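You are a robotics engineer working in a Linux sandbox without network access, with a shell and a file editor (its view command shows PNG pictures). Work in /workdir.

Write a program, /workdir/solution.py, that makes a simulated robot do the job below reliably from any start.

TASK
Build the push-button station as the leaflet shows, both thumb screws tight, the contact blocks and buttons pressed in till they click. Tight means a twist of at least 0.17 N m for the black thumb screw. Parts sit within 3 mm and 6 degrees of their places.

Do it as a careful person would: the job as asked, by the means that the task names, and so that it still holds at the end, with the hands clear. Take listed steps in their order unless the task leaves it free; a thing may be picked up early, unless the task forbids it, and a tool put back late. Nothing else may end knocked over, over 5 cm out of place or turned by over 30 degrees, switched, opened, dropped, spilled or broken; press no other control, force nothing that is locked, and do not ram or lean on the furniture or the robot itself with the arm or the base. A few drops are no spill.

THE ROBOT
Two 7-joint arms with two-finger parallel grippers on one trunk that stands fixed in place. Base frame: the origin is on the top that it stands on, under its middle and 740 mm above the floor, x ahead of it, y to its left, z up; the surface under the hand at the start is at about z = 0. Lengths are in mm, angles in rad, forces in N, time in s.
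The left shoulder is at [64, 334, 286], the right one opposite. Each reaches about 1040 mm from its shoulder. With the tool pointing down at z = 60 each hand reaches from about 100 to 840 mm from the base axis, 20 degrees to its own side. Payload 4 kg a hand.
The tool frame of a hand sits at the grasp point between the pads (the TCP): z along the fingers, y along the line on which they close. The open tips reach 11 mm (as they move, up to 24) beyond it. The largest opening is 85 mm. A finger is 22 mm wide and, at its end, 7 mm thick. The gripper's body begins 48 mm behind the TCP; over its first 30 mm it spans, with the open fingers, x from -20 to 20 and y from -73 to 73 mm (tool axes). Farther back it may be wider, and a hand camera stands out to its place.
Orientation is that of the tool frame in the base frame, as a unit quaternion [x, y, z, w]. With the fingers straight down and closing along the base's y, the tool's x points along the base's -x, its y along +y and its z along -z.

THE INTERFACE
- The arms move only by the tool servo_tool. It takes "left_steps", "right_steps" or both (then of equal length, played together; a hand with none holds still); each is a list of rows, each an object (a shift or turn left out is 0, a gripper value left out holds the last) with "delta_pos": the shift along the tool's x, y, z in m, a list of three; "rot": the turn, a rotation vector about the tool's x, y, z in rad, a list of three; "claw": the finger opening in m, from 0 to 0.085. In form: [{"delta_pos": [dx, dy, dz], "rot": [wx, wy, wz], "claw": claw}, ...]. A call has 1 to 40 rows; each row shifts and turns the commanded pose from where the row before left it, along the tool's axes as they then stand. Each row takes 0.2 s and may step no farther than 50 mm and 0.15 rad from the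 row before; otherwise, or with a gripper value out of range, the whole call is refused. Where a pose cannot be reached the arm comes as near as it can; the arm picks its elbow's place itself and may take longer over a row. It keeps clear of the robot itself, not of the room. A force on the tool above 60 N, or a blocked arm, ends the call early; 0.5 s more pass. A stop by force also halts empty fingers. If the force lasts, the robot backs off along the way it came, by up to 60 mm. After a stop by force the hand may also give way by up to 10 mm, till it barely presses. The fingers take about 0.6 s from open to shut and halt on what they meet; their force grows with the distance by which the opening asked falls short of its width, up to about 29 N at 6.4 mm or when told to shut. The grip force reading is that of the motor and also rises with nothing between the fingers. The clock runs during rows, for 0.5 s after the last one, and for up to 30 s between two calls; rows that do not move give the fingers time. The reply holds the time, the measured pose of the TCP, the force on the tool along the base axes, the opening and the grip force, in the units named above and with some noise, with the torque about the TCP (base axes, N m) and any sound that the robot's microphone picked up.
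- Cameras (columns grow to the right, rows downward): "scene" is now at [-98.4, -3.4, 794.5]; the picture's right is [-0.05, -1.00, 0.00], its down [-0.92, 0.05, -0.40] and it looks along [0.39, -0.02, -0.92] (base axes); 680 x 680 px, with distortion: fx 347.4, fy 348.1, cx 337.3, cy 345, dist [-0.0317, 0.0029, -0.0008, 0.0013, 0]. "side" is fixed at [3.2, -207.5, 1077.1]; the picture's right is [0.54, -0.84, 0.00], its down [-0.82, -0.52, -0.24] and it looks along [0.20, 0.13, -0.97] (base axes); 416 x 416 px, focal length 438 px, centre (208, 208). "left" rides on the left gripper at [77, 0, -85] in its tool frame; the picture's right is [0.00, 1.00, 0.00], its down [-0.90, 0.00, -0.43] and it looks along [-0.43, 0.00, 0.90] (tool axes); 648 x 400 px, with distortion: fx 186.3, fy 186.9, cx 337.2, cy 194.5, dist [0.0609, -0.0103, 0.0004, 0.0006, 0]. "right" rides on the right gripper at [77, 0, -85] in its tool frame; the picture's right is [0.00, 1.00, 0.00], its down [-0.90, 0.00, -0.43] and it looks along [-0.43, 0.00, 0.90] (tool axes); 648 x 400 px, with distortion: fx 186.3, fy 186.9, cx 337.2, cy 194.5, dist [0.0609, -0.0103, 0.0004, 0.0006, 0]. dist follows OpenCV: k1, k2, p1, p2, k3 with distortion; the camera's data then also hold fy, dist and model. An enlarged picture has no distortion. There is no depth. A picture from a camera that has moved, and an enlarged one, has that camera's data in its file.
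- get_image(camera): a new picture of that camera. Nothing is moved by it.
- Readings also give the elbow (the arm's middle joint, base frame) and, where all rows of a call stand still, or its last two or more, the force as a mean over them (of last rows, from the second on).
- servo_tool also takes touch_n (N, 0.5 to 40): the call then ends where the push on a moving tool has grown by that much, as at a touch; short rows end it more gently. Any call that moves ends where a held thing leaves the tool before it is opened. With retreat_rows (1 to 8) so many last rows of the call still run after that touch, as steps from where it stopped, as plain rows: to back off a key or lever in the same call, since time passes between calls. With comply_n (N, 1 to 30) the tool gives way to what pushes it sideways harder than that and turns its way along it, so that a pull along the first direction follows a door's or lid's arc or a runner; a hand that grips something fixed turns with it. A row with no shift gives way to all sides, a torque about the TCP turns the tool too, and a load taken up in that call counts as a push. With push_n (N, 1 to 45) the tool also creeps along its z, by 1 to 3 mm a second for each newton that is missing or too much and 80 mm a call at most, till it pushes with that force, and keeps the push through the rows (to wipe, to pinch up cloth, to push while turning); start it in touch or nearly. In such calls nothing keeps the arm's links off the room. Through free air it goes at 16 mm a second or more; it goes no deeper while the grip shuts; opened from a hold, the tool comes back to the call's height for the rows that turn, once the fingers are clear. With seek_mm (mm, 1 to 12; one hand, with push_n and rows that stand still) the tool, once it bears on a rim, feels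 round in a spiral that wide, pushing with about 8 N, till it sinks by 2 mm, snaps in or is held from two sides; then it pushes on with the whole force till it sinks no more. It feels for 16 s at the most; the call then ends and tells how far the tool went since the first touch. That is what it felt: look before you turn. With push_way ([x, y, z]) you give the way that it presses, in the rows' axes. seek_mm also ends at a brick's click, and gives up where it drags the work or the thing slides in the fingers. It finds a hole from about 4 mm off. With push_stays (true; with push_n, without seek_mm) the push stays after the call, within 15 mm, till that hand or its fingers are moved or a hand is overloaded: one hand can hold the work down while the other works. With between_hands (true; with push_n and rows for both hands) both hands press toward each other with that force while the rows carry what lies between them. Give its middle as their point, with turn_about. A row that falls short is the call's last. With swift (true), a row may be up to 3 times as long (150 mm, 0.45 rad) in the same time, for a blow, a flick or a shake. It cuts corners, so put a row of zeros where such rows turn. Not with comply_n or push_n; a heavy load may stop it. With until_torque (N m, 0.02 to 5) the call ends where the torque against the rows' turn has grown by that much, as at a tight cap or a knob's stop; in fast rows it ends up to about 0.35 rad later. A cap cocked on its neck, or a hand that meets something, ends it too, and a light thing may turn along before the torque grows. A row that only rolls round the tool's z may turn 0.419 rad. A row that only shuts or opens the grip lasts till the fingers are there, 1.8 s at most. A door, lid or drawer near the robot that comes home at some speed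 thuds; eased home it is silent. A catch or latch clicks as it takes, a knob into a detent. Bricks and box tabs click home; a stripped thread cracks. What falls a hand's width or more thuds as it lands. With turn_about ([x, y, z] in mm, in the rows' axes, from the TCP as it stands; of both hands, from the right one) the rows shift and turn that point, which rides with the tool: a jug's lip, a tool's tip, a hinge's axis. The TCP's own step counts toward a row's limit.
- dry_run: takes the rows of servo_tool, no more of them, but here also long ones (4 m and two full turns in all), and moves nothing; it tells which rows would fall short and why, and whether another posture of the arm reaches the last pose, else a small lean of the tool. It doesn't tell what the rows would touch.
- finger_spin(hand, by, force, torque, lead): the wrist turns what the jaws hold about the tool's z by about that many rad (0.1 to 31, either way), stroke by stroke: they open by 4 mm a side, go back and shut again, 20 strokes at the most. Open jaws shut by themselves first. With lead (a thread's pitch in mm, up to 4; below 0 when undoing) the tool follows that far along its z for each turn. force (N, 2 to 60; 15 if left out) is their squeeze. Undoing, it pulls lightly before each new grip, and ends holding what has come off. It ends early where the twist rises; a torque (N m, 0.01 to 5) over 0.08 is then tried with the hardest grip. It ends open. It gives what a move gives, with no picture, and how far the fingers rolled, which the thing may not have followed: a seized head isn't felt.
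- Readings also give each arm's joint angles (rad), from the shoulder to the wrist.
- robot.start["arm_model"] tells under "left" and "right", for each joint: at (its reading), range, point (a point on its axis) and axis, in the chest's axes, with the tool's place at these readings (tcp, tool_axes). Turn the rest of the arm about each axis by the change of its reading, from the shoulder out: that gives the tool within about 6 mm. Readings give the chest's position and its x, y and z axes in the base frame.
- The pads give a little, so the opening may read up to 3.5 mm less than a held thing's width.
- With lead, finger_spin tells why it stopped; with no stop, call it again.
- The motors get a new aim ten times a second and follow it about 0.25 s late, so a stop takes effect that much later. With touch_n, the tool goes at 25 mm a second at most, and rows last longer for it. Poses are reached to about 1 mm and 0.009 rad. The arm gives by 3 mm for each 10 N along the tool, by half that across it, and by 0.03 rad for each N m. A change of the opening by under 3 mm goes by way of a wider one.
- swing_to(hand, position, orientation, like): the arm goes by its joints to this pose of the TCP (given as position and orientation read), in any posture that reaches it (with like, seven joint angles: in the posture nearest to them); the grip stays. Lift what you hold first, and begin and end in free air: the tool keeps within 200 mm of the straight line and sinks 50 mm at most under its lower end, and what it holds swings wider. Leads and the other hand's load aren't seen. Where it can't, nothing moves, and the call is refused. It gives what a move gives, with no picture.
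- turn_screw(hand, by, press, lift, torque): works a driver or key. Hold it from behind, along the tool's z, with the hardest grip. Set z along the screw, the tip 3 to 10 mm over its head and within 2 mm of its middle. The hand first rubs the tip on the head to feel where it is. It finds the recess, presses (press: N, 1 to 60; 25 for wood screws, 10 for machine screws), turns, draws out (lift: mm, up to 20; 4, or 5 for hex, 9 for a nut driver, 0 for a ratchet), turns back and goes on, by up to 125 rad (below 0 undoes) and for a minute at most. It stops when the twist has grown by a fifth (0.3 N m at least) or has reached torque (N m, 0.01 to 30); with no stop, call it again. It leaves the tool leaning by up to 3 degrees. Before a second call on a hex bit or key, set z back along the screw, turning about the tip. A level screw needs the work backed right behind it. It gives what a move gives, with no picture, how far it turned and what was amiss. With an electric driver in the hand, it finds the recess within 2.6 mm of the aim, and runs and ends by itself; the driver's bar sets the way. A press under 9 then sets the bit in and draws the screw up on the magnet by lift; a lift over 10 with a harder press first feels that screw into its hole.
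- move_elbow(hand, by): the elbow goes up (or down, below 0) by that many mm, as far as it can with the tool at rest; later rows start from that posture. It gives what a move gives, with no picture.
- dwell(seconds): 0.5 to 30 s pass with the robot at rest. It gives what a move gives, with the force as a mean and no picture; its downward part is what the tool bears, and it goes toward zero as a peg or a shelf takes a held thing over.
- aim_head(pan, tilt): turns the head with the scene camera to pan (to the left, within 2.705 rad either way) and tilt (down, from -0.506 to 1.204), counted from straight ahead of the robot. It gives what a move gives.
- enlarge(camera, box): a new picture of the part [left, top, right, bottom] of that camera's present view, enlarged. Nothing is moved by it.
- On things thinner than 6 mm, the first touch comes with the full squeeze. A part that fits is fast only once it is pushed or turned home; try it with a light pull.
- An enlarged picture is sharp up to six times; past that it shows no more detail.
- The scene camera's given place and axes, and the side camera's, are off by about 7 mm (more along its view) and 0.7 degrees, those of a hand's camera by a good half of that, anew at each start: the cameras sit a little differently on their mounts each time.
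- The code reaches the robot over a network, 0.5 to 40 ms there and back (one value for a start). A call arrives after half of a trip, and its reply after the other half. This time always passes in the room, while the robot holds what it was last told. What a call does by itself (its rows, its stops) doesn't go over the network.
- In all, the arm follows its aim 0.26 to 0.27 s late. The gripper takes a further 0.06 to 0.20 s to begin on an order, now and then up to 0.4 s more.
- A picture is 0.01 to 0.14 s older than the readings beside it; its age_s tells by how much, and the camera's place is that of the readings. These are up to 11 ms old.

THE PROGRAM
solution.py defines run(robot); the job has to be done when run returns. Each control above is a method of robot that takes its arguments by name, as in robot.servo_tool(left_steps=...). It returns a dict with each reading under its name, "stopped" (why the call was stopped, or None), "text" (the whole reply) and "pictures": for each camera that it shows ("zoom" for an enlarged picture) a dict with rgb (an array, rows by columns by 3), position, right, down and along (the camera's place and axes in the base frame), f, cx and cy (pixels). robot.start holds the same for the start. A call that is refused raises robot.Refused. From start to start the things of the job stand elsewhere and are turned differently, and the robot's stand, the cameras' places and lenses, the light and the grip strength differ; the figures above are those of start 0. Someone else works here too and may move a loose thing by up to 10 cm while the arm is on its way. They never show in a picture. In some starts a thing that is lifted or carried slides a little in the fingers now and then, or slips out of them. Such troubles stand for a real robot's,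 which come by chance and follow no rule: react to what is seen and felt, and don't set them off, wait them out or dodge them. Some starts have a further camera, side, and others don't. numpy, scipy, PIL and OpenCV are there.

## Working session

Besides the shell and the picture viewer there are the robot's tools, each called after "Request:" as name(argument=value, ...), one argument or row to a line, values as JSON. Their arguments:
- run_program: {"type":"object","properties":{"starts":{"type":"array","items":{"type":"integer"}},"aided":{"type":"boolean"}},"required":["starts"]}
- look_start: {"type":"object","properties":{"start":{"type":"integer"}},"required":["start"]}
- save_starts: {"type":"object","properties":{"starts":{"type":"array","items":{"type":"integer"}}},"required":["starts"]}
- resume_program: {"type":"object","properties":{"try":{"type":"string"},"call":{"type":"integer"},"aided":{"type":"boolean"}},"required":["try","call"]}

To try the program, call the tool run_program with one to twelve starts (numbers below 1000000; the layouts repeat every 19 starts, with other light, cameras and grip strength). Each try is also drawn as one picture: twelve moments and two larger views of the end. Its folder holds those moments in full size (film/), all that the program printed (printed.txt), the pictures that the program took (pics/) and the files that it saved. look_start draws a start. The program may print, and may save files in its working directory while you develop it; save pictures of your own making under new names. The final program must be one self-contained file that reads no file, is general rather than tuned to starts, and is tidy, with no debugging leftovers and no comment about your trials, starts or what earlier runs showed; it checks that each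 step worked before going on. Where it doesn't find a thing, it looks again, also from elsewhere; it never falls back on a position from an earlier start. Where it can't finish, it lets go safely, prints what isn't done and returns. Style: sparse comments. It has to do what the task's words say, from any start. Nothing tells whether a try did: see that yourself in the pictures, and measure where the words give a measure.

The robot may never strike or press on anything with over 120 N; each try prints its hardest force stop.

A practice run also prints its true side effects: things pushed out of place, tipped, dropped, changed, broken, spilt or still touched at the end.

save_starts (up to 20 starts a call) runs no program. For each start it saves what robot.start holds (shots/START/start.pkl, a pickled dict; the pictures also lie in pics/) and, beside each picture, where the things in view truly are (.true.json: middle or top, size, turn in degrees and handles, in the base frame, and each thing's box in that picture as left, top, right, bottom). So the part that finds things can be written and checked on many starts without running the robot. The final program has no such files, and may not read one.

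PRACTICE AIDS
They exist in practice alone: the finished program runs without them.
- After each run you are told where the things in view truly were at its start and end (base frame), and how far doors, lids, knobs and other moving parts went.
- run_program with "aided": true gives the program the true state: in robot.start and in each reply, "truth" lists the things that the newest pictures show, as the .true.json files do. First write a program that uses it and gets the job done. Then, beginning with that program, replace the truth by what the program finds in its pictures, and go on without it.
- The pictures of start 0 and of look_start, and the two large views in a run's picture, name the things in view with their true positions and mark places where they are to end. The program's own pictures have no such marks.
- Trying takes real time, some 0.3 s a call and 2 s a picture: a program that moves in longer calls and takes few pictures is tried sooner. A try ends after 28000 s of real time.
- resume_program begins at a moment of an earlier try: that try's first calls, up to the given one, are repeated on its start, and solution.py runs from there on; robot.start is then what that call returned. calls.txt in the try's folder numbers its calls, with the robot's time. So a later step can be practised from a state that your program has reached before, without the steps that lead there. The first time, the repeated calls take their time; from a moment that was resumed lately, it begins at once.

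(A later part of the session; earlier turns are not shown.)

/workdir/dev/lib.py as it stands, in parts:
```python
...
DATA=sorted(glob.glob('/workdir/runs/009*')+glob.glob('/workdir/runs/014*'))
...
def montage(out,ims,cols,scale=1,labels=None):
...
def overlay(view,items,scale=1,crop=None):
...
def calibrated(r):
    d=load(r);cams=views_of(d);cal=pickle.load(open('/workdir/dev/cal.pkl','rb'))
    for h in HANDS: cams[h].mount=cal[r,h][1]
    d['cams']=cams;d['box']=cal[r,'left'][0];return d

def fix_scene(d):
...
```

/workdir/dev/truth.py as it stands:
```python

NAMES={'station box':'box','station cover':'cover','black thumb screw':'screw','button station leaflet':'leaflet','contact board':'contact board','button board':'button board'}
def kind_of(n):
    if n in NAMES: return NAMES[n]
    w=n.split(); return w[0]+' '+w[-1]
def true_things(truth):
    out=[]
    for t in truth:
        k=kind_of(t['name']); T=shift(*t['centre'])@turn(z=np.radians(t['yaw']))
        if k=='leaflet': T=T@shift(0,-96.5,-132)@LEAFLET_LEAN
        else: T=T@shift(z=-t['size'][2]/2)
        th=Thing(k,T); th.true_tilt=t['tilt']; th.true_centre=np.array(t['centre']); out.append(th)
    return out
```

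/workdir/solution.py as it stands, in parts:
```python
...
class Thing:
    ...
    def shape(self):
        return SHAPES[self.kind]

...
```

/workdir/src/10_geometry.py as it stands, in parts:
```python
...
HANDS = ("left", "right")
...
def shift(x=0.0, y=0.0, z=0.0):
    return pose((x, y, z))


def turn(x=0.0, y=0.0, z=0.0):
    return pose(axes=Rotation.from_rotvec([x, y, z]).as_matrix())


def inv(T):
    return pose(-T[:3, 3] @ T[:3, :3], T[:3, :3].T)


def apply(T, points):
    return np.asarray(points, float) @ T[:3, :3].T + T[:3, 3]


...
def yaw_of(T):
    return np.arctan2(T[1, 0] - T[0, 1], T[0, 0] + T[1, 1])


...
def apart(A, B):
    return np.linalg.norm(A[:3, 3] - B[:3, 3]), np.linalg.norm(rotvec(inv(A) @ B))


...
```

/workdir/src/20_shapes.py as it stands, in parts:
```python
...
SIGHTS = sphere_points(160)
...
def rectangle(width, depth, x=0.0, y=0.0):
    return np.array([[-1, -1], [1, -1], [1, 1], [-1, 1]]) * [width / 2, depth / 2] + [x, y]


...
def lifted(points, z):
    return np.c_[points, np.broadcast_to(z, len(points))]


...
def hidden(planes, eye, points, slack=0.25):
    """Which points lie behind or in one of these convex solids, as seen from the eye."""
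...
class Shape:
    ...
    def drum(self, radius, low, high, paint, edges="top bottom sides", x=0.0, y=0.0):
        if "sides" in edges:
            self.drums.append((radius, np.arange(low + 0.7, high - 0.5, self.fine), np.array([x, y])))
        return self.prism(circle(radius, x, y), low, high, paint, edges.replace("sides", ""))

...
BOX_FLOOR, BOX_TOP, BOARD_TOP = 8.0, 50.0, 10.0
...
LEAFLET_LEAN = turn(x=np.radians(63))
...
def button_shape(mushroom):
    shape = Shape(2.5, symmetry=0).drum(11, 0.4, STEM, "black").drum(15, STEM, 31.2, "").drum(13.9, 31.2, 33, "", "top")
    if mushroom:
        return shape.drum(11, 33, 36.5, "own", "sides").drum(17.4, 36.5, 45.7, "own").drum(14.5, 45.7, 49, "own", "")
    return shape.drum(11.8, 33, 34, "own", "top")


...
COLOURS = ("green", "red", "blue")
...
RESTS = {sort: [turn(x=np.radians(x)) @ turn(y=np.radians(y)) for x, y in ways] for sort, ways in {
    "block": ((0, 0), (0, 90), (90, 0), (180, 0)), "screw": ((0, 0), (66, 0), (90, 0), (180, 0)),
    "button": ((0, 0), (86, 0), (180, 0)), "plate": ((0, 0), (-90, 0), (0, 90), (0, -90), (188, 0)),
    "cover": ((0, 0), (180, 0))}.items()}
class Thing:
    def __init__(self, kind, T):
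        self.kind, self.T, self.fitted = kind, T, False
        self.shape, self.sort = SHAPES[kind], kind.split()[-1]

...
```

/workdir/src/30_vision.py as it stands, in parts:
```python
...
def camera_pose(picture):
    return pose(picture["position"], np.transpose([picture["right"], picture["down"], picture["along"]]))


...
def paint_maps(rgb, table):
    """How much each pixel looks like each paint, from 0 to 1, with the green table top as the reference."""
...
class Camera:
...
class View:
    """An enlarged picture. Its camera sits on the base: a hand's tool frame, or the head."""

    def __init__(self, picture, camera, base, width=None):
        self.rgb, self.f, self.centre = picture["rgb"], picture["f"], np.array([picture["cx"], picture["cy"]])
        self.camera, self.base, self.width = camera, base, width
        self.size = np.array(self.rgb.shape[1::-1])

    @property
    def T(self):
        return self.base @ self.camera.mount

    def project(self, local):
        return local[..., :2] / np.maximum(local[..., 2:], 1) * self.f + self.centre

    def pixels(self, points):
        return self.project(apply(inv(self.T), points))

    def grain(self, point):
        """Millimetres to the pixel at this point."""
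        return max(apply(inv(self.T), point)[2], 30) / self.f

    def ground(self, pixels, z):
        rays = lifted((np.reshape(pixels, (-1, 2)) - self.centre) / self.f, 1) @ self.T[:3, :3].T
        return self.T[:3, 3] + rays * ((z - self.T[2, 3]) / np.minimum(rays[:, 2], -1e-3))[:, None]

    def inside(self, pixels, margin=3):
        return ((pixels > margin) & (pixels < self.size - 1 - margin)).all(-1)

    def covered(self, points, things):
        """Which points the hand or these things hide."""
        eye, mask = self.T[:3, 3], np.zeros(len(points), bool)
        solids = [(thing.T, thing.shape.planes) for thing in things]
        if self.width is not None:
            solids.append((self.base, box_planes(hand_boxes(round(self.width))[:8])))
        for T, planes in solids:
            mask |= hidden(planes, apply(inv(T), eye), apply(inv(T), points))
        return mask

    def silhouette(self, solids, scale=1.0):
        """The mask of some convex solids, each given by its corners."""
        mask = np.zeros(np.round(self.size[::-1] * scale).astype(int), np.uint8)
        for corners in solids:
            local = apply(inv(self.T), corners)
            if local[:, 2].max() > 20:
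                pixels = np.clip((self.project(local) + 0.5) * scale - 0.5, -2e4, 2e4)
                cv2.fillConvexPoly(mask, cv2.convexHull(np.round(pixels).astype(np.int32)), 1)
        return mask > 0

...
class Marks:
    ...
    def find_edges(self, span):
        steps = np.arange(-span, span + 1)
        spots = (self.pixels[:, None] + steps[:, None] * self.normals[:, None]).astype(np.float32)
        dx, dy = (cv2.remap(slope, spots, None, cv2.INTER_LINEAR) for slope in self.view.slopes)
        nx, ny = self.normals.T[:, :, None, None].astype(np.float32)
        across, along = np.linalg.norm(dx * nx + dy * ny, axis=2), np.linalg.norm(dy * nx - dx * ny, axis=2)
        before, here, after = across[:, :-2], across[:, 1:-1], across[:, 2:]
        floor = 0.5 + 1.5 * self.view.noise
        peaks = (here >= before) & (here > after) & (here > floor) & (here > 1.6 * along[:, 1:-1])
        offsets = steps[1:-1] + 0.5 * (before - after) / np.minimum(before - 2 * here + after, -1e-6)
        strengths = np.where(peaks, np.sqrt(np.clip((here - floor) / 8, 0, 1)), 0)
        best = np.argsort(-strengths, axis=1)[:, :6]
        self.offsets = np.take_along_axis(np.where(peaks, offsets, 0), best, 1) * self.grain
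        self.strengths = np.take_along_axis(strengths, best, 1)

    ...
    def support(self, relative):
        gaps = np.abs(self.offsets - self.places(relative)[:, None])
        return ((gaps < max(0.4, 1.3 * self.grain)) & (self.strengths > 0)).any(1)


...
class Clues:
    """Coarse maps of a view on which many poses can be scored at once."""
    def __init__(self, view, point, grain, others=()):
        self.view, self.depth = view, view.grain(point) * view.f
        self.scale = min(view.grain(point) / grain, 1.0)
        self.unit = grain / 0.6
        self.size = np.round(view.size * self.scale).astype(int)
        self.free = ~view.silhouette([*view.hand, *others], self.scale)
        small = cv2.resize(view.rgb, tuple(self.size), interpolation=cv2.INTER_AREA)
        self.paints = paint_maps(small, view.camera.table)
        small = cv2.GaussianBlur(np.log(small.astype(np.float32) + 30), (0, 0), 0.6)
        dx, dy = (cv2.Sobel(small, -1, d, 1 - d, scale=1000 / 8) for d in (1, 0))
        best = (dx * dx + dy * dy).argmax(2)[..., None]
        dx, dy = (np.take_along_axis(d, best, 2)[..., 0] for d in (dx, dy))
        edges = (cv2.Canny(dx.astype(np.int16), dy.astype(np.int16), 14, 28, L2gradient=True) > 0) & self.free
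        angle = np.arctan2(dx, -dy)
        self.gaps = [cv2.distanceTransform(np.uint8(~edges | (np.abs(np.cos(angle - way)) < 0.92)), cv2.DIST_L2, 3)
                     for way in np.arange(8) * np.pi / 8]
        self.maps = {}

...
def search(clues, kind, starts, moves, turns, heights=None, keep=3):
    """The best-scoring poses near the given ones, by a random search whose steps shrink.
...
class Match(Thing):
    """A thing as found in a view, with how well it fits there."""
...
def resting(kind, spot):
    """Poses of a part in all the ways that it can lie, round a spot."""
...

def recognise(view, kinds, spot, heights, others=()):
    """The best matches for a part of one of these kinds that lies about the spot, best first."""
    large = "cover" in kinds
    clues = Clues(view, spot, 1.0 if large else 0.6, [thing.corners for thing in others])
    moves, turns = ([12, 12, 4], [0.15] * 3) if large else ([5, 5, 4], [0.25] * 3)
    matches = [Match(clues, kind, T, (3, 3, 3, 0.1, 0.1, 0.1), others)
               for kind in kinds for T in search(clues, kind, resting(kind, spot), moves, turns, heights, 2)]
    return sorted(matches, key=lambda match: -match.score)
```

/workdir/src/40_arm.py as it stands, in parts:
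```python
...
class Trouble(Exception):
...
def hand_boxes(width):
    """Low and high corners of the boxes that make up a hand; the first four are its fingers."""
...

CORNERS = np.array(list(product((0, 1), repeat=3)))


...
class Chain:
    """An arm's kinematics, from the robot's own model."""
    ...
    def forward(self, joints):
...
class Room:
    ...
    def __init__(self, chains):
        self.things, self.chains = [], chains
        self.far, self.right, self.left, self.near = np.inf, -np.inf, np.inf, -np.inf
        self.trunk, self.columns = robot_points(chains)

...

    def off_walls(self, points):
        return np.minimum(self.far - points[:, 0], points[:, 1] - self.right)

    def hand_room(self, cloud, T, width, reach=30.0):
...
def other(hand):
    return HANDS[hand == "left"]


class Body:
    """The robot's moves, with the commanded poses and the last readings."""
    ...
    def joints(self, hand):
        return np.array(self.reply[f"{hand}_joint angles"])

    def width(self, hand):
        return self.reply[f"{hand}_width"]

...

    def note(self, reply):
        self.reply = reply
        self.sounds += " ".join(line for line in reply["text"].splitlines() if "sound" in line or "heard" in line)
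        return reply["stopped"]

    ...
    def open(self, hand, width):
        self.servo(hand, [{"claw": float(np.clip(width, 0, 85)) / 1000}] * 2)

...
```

View /workdir/v/r1.png

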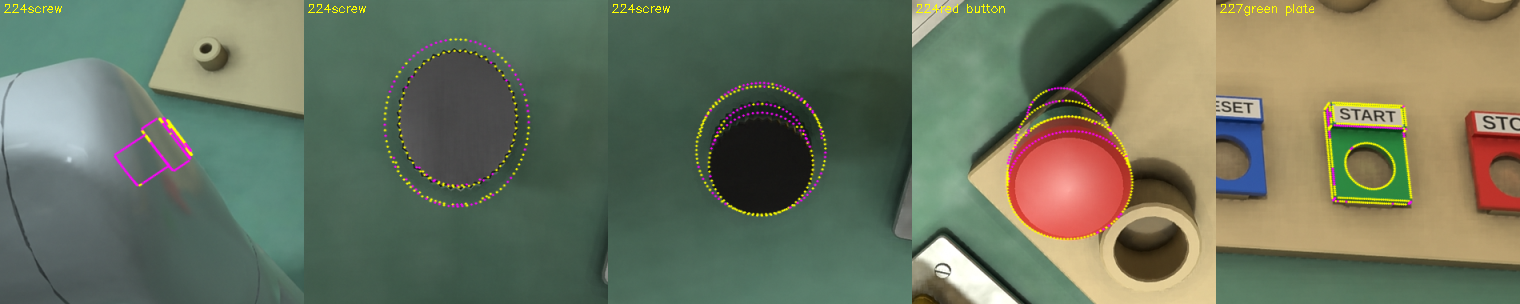

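```bash
cd /workdir && python3 - <<'EOF'
s=open('/workdir/src/20_shapes.py').read()
s=s.replace('drum(14.5, 45.7, 49, "own", "")','drum(14.4, 45.7, 48.8, "own", "top")')
open('/workdir/src/20_shapes.py','w').write(s)
s=open('/workdir/src/30_vision.py').read()
s=s.replace("floor = 0.5 + 1.5 * self.view.noise","floor = 0.7 + 1.8 * self.view.noise")
s=s.replace("return ((gaps < max(0.4, 1.3 * self.grain)) & (self.strengths > 0)).any(1)","return np.minimum(1.8 * self.strengths * (gaps < max(0.4, 1.3 * self.grain)), 1).max(1)")
s=s.replace('''    def __init__(self, picture, camera, base, width=None):
''','''    def __init__(self, picture, camera, base, width=None, blind=()):
''').replace("self.camera, self.base, self.width = camera, base, width","self.camera, self.base, self.width, self.blind = camera, base, width, blind")
s=s.replace('''"""An enlarged picture. Its camera sits on the base: a hand's tool frame, or the head."""''','''"""An enlarged picture. Its camera sits on the base: a hand's tool frame, or the head.

    width is that hand's opening; blind lists solids of the robot that may be in the way.
    """''')
s=s.replace('''            mask |= hidden(planes, apply(inv(T), eye), apply(inv(T), points))
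''','''            mask |= hidden(planes, apply(inv(T), eye), apply(inv(T), points))
        if len(self.blind):
            columns, rows = np.clip(self.pixels(points), 0, self.size - 1).astype(int).T
            mask |= self.silhouette(self.blind)[rows, columns]
''')
s=s.replace('''            if local[:, 2].max() > 20:
                pixels = np.clip((self.project(local) + 0.5)''','''            if local[:, 2].max() > 5:
                pixels = np.clip((self.project(local[local[:, 2] > 5]) + 0.5)''')
s=s.replace('''    @property
    def hand(self):
        return [] if self.width is None else apply(self.base, hand_boxes(round(self.width))[:8, CORNERS, [0, 1, 2]])
''','''    @property
    def robot(self):
        hand = [] if self.width is None else apply(self.base, hand_boxes(round(self.width))[:8, CORNERS, [0, 1, 2]])
        return [*hand, *self.blind]
''').replace("[*view.hand, *others]","[*view.robot, *others]")
a=s.index("def recognise")
s=s[:a]+'''def laid(match, clues, others):
    """The match laid flat in the nearest way that it can lie, if that fits about as well."""
    if match.sort == "cover":
        return match
    for rest in RESTS[match.sort]:
        up = rest[2, :3] if abs(rest[2, 2]) > 0.99 else match.T[2, :3]
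        lean = np.cross(match.T[:3, :3] @ up, [0, 0, 1])
        if up is not match.T[2, :3] and abs(rest[2, 2]) == 1 and match.T[2, :3] @ up > (0.99 if match.shape.symmetry else 0.96):
            flat = Match(clues, match.kind, shift(*match.middle) @ turn(*lean) @ shift(*-match.middle) @ match.T,
                         (3, 3, 3, 1e-4, 1e-4, 0.1), others)
            flat.score *= 1.15
            return max(match, flat, key=lambda option: option.score)
    return match


def recognise(view, kinds, spot, heights, others=()):
    """The best matches for a part of one of these kinds that lies about the spot, best first."""
    large = "cover" in kinds
    clues = Clues(view, spot, 1.0 if large else 0.6, [thing.corners for thing in others])
    moves, turns = ([12, 12, 4], [0.15] * 3) if large else ([5, 5, 4], [0.25] * 3)
    matches = [laid(Match(clues, kind, T, (3, 3, 3, 0.1, 0.1, 0.1), others), clues, others)
               for kind in kinds for T in search(clues, kind, resting(kind, spot), moves, turns, heights, 2)]
    return sorted(matches, key=lambda match: -match.score)


'''
a=s.index("def laid");b=s.index("def recognise")
s=s[:a]+'''def laid(match, clues, others):
    """The match, stood straight on its foot or its head if it nearly does and that fits about as well."""
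    axis = match.T[:3, 2] * np.sign(match.T[2, 2])
    if match.sort == "cover" or axis[2] < (0.99 if match.shape.symmetry else 0.96):
        return match
    T = shift(*match.middle) @ turn(*np.cross(axis, [0, 0, 1])) @ shift(*-match.middle) @ match.T
    straight = Match(clues, match.kind, T, (3, 3, 3, 1e-4, 1e-4, 0.1), others)
    straight.score *= 1.15
    return max(match, straight, key=lambda option: option.score)


'''+s[b:]
open('/workdir/src/30_vision.py','w').write(s)

s=open('/workdir/src/40_arm.py').read()
s=s.replace("        self.far, self.right, self.left, self.near = np.inf, -np.inf, np.inf, -np.inf\n","        self.table = np.c_[rectangle(2, 2)[[1, 0, 3, 2]] * 0 + [[1, 0], [0, -1], [-1, 0], [0, 1]], [3000] * 4]\n")
s=s.replace("np.c_[rectangle(2, 2)[[1, 0, 3, 2]] * 0 + [[1, 0], [0, -1], [-1, 0], [0, 1]], [3000] * 4]","np.c_[SIDES, [3000] * 4]")
s=s.replace("CORNERS = np.array(list(product((0, 1), repeat=3)))","CORNERS = np.array(list(product((0, 1), repeat=3)))\nSIDES = np.array([[1, 0], [0, -1], [-1, 0], [0, 1]])")
s=s.replace('''    def off_walls(self, points):
        return np.minimum(self.far - points[:, 0], points[:, 1] - self.right)
''','''    def on_table(self, points, sides=4):
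        """How far inside the table's far, right, near and left edges the points lie."""
        return (self.table[:sides, 2] - points[:, :2] @ self.table[:sides, :2].T).min(1)

    def off_walls(self, points):
        return self.on_table(points, 2)
''')
s=s.replace('''    def note(self, reply):''','''    def solids(self, without=None):
        """Convex solids, each as points on it, that cover the robot, leaving out one arm."""
        solids = [self.room.trunk[self.room.trunk[:, 2] < 112], self.room.trunk[abs(self.room.trunk[:, 2] - 350) < 250]]
        for hand in HANDS:
            points, _, tool = self.chains[hand].forward(self.joints(hand))
            solids.append(self.room.columns[hand][::5])
            if hand != without:
                solids += [np.r_[a + 58 * SIGHTS[::3], b + 58 * SIGHTS[::3]] for a, b in zip(points[:6], points[1:7])]
                solids.append(apply(tool, hand_boxes(round(self.width(hand)))[:, CORNERS, [0, 1, 2]].reshape(-1, 3)))
        return solids

    def note(self, reply):''')
open('/workdir/src/40_arm.py','w').write(s)
EOF
cat > src/45_eyes.py <<'EOF'
# ---------------------------------------------------------------- looking

PARTS = {"green block": 2, "red block": 1, "cover": 1, "screw": 2,
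         **{f"{colour} {sort}": 1 for colour in COLOURS for sort in ("plate", "button")}}
SHOWN_AS = {"pale": ["cover"], **{colour: [kind for kind in PARTS if kind.startswith(colour)] for colour in COLOURS},
            "dark": ["screw", "green button", "blue button", "green block", "red block"]}


def around(spot, radius):
    return spot + radius * np.r_[np.eye(3), -np.eye(3)] * [1, 1, 0.5]


def blobs(view, mask, height, least):
    """The patches of a mask that cover at least so many square millimetres, largest first: (spot, mask)."""
    mask = cv2.morphologyEx(mask.astype(np.uint8), cv2.MORPH_OPEN, np.ones((3, 3), np.uint8))
    count, labels, stats, centres = cv2.connectedComponentsWithStats(mask)
    spots = view.ground(centres, height)
    areas = [stats[i, cv2.CC_STAT_AREA] * view.grain(spots[i]) ** 2 if i else 0 for i in range(count)]
    return [(spots[i], labels == i) for i in np.argsort(areas)[::-1][:6] if areas[i] >= least]


class Eyes:
    """Finds things and keeps the room's list of them true."""

    def __init__(self, body):
        self.body, self.room, pictures = body, body.room, body.robot.start["pictures"]
        self.head = camera_pose(pictures["scene"])
        self.cameras = {name: Camera(pictures[name], self.base(name)) for name in ("scene", *HANDS)}
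        self.calibrated = set()

    def base(self, name):
        return self.head if name == "scene" else self.body.tool(name)

    def all(self, kind):
        return [thing for thing in self.room.things if kind in (thing.kind, thing.sort)]

    def missing(self):
        return [kind for kind, count in PARTS.items() if len(self.all(kind)) < count]

    def view(self, name, points, margin=0.0, wide=False):
        """An enlarged picture of these points."""
        camera = self.cameras[name]
        local = apply(inv(self.base(name) @ camera.mount), points)
        depth = np.maximum(local[:, 2:], 30)
        pixels, pad = local[:, :2] / depth * camera.f + camera.centre, margin / depth * camera.f
        low, high = np.clip((pixels - pad).min(0), 0, camera.size), np.clip((pixels + pad).max(0), 0, camera.size)
        half = np.minimum(max(((high - low) / camera.size).max(), 1 / 6), 1) * camera.size / 2
        centre = np.clip((low + high) / 2, half, camera.size - half)
        box = np.round(np.r_[centre - half, centre + half]).astype(int).tolist()
        picture = self.body.robot.enlarge(camera=name, box=box)["pictures"]["zoom"]
        if name == "scene":
            self.head = camera_pose(picture)
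        blind = self.body.solids(name) if wide or name == "scene" else ()
        return View(picture, camera, self.base(name), None if name == "scene" else self.body.width(name), blind)

    def near(self, thing, reach=60.0):
        """The things that may hide some of this one."""
        return [other for other in self.room.things if other is not thing and other.sort not in ("board", "leaflet")
                and np.linalg.norm(other.middle - thing.middle) < other.shape.radius + thing.shape.radius + reach]

    def off_table(self, view):
        rows, columns = np.mgrid[:view.size[1]:4, :view.size[0]:4]
        outside = self.room.on_table(view.ground(np.stack([columns, rows], -1), 0)) < 5
        return cv2.resize(np.uint8(outside.reshape(rows.shape)), tuple(view.size), interpolation=cv2.INTER_NEAREST) > 0

    def furnish(self):
        """Find the table's edges, the leaflet, the box and the two boards."""
        view = self.view("scene", lifted(rectangle(900, 1700, 350), 0))
        paints, found = paint_maps(view.rgb, view.camera.table), []
        top = [np.argwhere(mask)[::3, ::-1] for _, mask in blobs(view, paints["table"] > 0.7, 0, 20000)]
        if not top:
            raise Trouble("the table can't be seen")
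        top = view.ground(np.concatenate(top), 0)[:, :2]
        normals = SIDES @ turn(z=np.radians((cv2.minAreaRect(np.float32(top))[2] + 45) % 90 - 45))[:2, :2].T
        self.room.table = np.c_[normals, np.percentile(top @ normals.T, 99.7, axis=0)]

        starts = [shift(x, y) @ turn(z=yaw - np.pi / 2) @ LEAFLET_LEAN
                  for x, y, yaw in product(range(320, 640, 20), range(-400, 401, 25), np.linspace(-0.45, 0.45, 7))]
        found.append(self.settle(view, "leaflet", starts, 4.0))
        free = ~view.silhouette([found[0].corners]) & ~self.off_table(view)
        for spot, _ in blobs(view, (paints["yellow"] > 0.5) & free, 30, 2000)[:1]:
            starts = [shift(spot[0] + x, spot[1] + y) @ turn(z=yaw)
                      for x, y, yaw in product((-15, 0, 15), (-15, 0, 15), np.arange(72) * np.pi / 36)]
            found.append(self.settle(self.view("scene", around(spot, 140)), "box", starts, 1.2))
            free &= ~view.silhouette([found[-1].corners])
        if len(found) < 2 or found[1].support < 0.5:
            raise Trouble("the box can't be seen")
        pairs = []
        for spot, _ in blobs(view, (paints["wood"] > 0.5) & free, BOARD_TOP, 7000)[:2]:
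            starts = [shift(spot[0] + x, spot[1] + y) @ turn(z=yaw)
                      for x, y, yaw in product(range(-50, 51, 25), range(-50, 51, 25), np.arange(48) * np.pi / 24)]
            close = self.view("scene", around(spot, 210))
            pairs.append([self.settle(close, kind, starts, 2.0) for kind in ("contact board", "button board")])
        found += [max(pair, key=lambda match: match.score) for pair in pairs]
        self.room.things = [thing for thing in self.room.things if thing.sort in RESTS] + found

    def settle(self, view, kind, starts, grain):
        """Find a large thing that stands flat on the table."""
        clues = Clues(view, starts[len(starts) // 2][:3, 3], grain)
        poses = search(clues, kind, starts, [6 * grain, 6 * grain, 0], [0, 0, 0.08], keep=2)
        if kind != "leaflet":
            poses += [poses[0] @ turn(z=yaw) for yaw in ((np.pi,) if kind == "box" else (np.pi / 2, np.pi, -np.pi / 2))]
        return max((Match(clues, kind, T, (6, 6, 1e-3, 1e-4, 1e-4, 0.05)) for T in poses), key=lambda match: match.score)

    def scan(self, name, spot, radius):
        """Look over a stretch of the table: drop the loose parts that have gone from it, add those that are new."""
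        view = self.view(name, around(spot, radius), wide=True)
        paints, robot = paint_maps(view.rgb, view.camera.table), view.silhouette(view.robot)
        bare, seen = np.maximum(paints["table"], paints["wood"]) * (paints["dark"] < 0.5), []
        for thing in [thing for thing in self.room.things if thing.sort in RESTS and not thing.fitted and not thing.held]:
            mask = view.silhouette([(thing.corners + thing.middle) / 2])
            if view.inside(view.pixels(thing.middle), 10) and mask.any() and not robot[mask].any():
                if bare[mask].mean() > 0.85:
                    self.room.things.remove(thing)
                else:
                    seen.append(thing)
        closed = robot | self.off_table(view)
        for paint, kinds in SHOWN_AS.items():
            while True:
                known = [thing.middle + (thing.corners - thing.middle) * (1 + 6 / thing.shape.radius)
                         for thing in self.room.things if thing.sort != "board" and (thing.sort != "box" or paint not in COLOURS)]
                mask = (paints[paint] > 0.5) & ~closed & ~view.silhouette(known)
                news = blobs(view, mask, 25, {"pale": 2000, "dark": 200}.get(paint, 110))
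                if not news or not (set(kinds) & set(self.missing()) or paint != "dark"):
                    break
                spot, mask = news[0]
                closed |= mask
                self.adopt(name, spot, kinds, seen)

    def adopt(self, name, spot, kinds, seen):
        """Take a closer look at something new, and list it if it is a part."""
        others = [thing for thing in self.room.things
                  if thing.sort in RESTS and np.linalg.norm(thing.middle - spot) < thing.shape.radius + 110]
        view = self.view(name, around(spot, 150 if "cover" in kinds else 50), wide=True)
        box = self.all("box")[0]
        over_box = (np.abs(apply(inv(box.T), spot))[:2] < [120, 60]).all()
        for match in recognise(view, kinds, spot, (0, 68 if over_box else BOARD_TOP), others):
            unseen = [thing for thing in self.all(match.kind) if thing not in seen and not thing.fitted and not thing.held]
            if match.support < 0.5 or match.score < 200:
                continue
            if match.kind not in self.missing():
                if not unseen or match.support < 0.7 or match.colour < 400:
                    continue
                self.room.things.remove(min(unseen, key=lambda thing: np.linalg.norm(thing.middle - match.middle)))
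            self.room.things.append(match)
            seen.append(match)
            return


EOF
sed -i 's/self.kind, self.T, self.fitted = kind, T, False/self.kind, self.T, self.fitted, self.held = kind, T, False, False/' src/20_shapes.py
cat > dev/sur1.py <<'EOF'
exec(open('/workdir/dev/lib.py').read())
import types
ims=[];lab=[]
for r in DATA[int(sys.argv[1])::int(sys.argv[2])]:
    d=calibrated(r);st=d['start']
    for h in HANDS: st[h+'_joint angles']=[.5*Chain(st,h).axes[0,2]*(h=='left'),-.3,0,1.3,0,1.3,0]
    sc=[l for l in d['log'] if l['cam']=='scene'];P0=sc[0]['pic']
    for h in HANDS: st['pictures'][h]['rgb']=[l for l in d['log'] if l['cam']==h][0]['pic']['rgb']
    st['pictures']['scene']['rgb']=P0['rgb']
    def enlarge(camera,box):
        c=st['pictures']['scene'];k=680/(box[2]-box[0]);f=c['f']*k;cx=(c['cx']-box[0])*k;cy=(c['cy']-box[1])*k;out=None
        for l in sorted(sc,key=lambda l:l['pic']['f']):
            p=l['pic'];q=p['f']/f;A=np.array([[q,0,p['cx']-cx*q],[0,q,p['cy']-cy*q]]);src=p['rgb'] if q<1.3 else cv2.GaussianBlur(p['rgb'],(0,0),q*.4)
            w=cv2.warpAffine(src,A,(680,680),flags=cv2.INTER_CUBIC|cv2.WARP_INVERSE_MAP,borderMode=cv2.BORDER_REPLICATE)
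            m=cv2.warpAffine(np.ones(p['rgb'].shape[:2],np.uint8),A,(680,680),flags=cv2.INTER_NEAREST|cv2.WARP_INVERSE_MAP)>0
            if out is None: out=w
            else: out[m]=w[m]
        n[0]+=1
        return {'pictures':{'zoom':dict(P0,rgb=out,f=f,cx=cx,cy=cy)}}
    n=[0];robot=types.SimpleNamespace(start=st,enlarge=enlarge);b=Body(robot);e=Eyes(b);t0=time.time()
    e.furnish();box=e.all('box')[0];d0=(box.T-d['box'])[:2,3],apart(box.T,d['box'])[1]*57.3;fix_scene(d);e.cameras['scene'].mount=d['cams']['scene'].mount
    t1=time.time();e.furnish()
    for y in(0,330,-330): e.scan('scene',np.array([320,y,0.]),300)
    print(r[-3:],'table',b.room.table[:,2].round(),b.room.table[0,1].round(2),'box',d0,'t',round(t1-t0,1),round(time.time()-t1,1),'pics',n,'missing',e.missing())
    txt=''
    for t in b.room.things:
        c=[u for u in d['things'] if u.kind==t.kind];u=min(c,key=lambda u:np.linalg.norm(u.true_centre-t.middle));err=(t.middle-u.true_centre)[:2]
        ye=0 if t.shape.symmetry==0 or 30<u.true_tilt and t.sort!='leaflet' else ((yaw_of(t.T)-yaw_of(u.T))*57.3+180/t.shape.symmetry)%(360/t.shape.symmetry)-180/t.shape.symmetry
        if np.linalg.norm(err)>4 or abs(ye)>3 or t.support<.6 or t.sort in('board','leaflet'): txt+=f" [{t.kind} {err.round()} y{ye:.0f} s{t.support:.2f}]"
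    print('   ',txt)
    v=e.view('scene',lifted(rectangle(700,1300,350),0));im=overlay(v,[(t.shape,t.T) for t in b.room.things if t.sort in('board','leaflet')],1.2);ims.append(im[60:640]);lab.append(r[-3:])
montage(f'v/r{sys.argv[1]}.png',ims,2,1,lab)
EOF
python3 dev/sur1.py 0 2 > /tmp/o0 2>&1 & python3 dev/sur1.py 1 2 > /tmp/o1 2>&1; wait; cat /tmp/o0 /tmp/o1
```

```text
rt0 table [726. 724.  65. 609.] 0.0 box (array([-8.08,  5.58]), np.float64(179.10925787260436)) t 7.6 37.6 pics [24] missing []
     [leaflet [-22.  -1.] y0 s0.87] [box [0. 0.] y-180 s0.92] [contact board [-1.  1.] y0 s0.84] [button board [ 0. -0.] y0 s0.76] [red button [ 5. -4.] y0 s0.77]
218 table [725. 679.  66. 656.] 0.01 box (array([-4.37,  1.56]), np.float64(0.3252145292871006)) t 6.8 31.8 pics [23] missing []
     [leaflet [-28.   4.] y-2 s0.67] [contact board [-3.  0.] y1 s0.78] [button board [ 1. -0.] y1 s0.78] [green block [-6. -0.] y0 s0.84] [screw [-4. -1.] y0 s0.93] [screw [-4. -2.] y0 s0.90] [red button [ 4. -1.] y0 s0.76]
222 table [676. 675. 115. 659.] 0.0 box (array([ 5.78, -2.44]), np.float64(0.37728172080294653)) t 5.5 23.0 pics [23] missing []
     [leaflet [-35.  -2.] y0 s0.56] [contact board [-1.  1.] y-180 s0.73] [button board [-1. -0.] y-0 s0.78]
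225 table [679. 574. 114. 758.] -0.01 box (array([ 5.88, -9.4 ]), np.float64(179.73224772342772)) t 4.9 26.7 pics [23] missing []
     [leaflet [-20.  -1.] y-0 s0.88] [contact board [1. 0.] y180 s0.78] [button board [-2. -0.] y0 s0.78] [cover [-3. -4.] y-1 s0.94] [green block [-1. -2.] y-4 s0.92] [screw [4. 2.] y0 s0.83]
210 table [727. 721.  66. 614.] -0.01 box (array([ 9.98, -8.33]), np.float64(0.6731155964560562)) t 7.6 34.9 pics [23] missing []
     [leaflet [-22.  -4.] y-1 s0.86] [contact board [1. 1.] y-1 s0.82] [button board [-4.  0.] y-0 s0.74] [cover [-2. -4.] y1 s0.83] [green block [-4.  1.] y-1 s0.94] [red button [-4.  1.] y0 s0.76]
219 table [727. 724.  64. 608.] 0.0 box (array([-4.83,  2.44]), np.float64(0.932521020773817)) t 6.6 34.0 pics [25] missing []
     [leaflet [-28.   1.] y-3 s0.65] [contact board [0. 1.] y0 s0.62] [button board [-1.  0.] y0 s0.78]
224 table [726. 575.  66. 761.] 0.0 box (array([ 4.54, -0.87]), np.float64(0.5739013796007312)) t 5.2 23.9 pics [24] missing ['screw']
     [leaflet [-22.   1.] y0 s0.89] [contact board [-1.  1.] y-180 s0.64] [button board [-4. -0.] y-0 s0.82]
227 table [724. 675.  66. 658.] 0.0 box (array([-24.76,   9.08]), np.float64(0.060109122885777716)) t 4.3 27.4 pics [24] missing []
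     [leaflet [-28.   3.] y-2 s0.64] [contact board [-1.  0.] y0 s0.81] [button board [-1. -0.] y0 s0.77]
```

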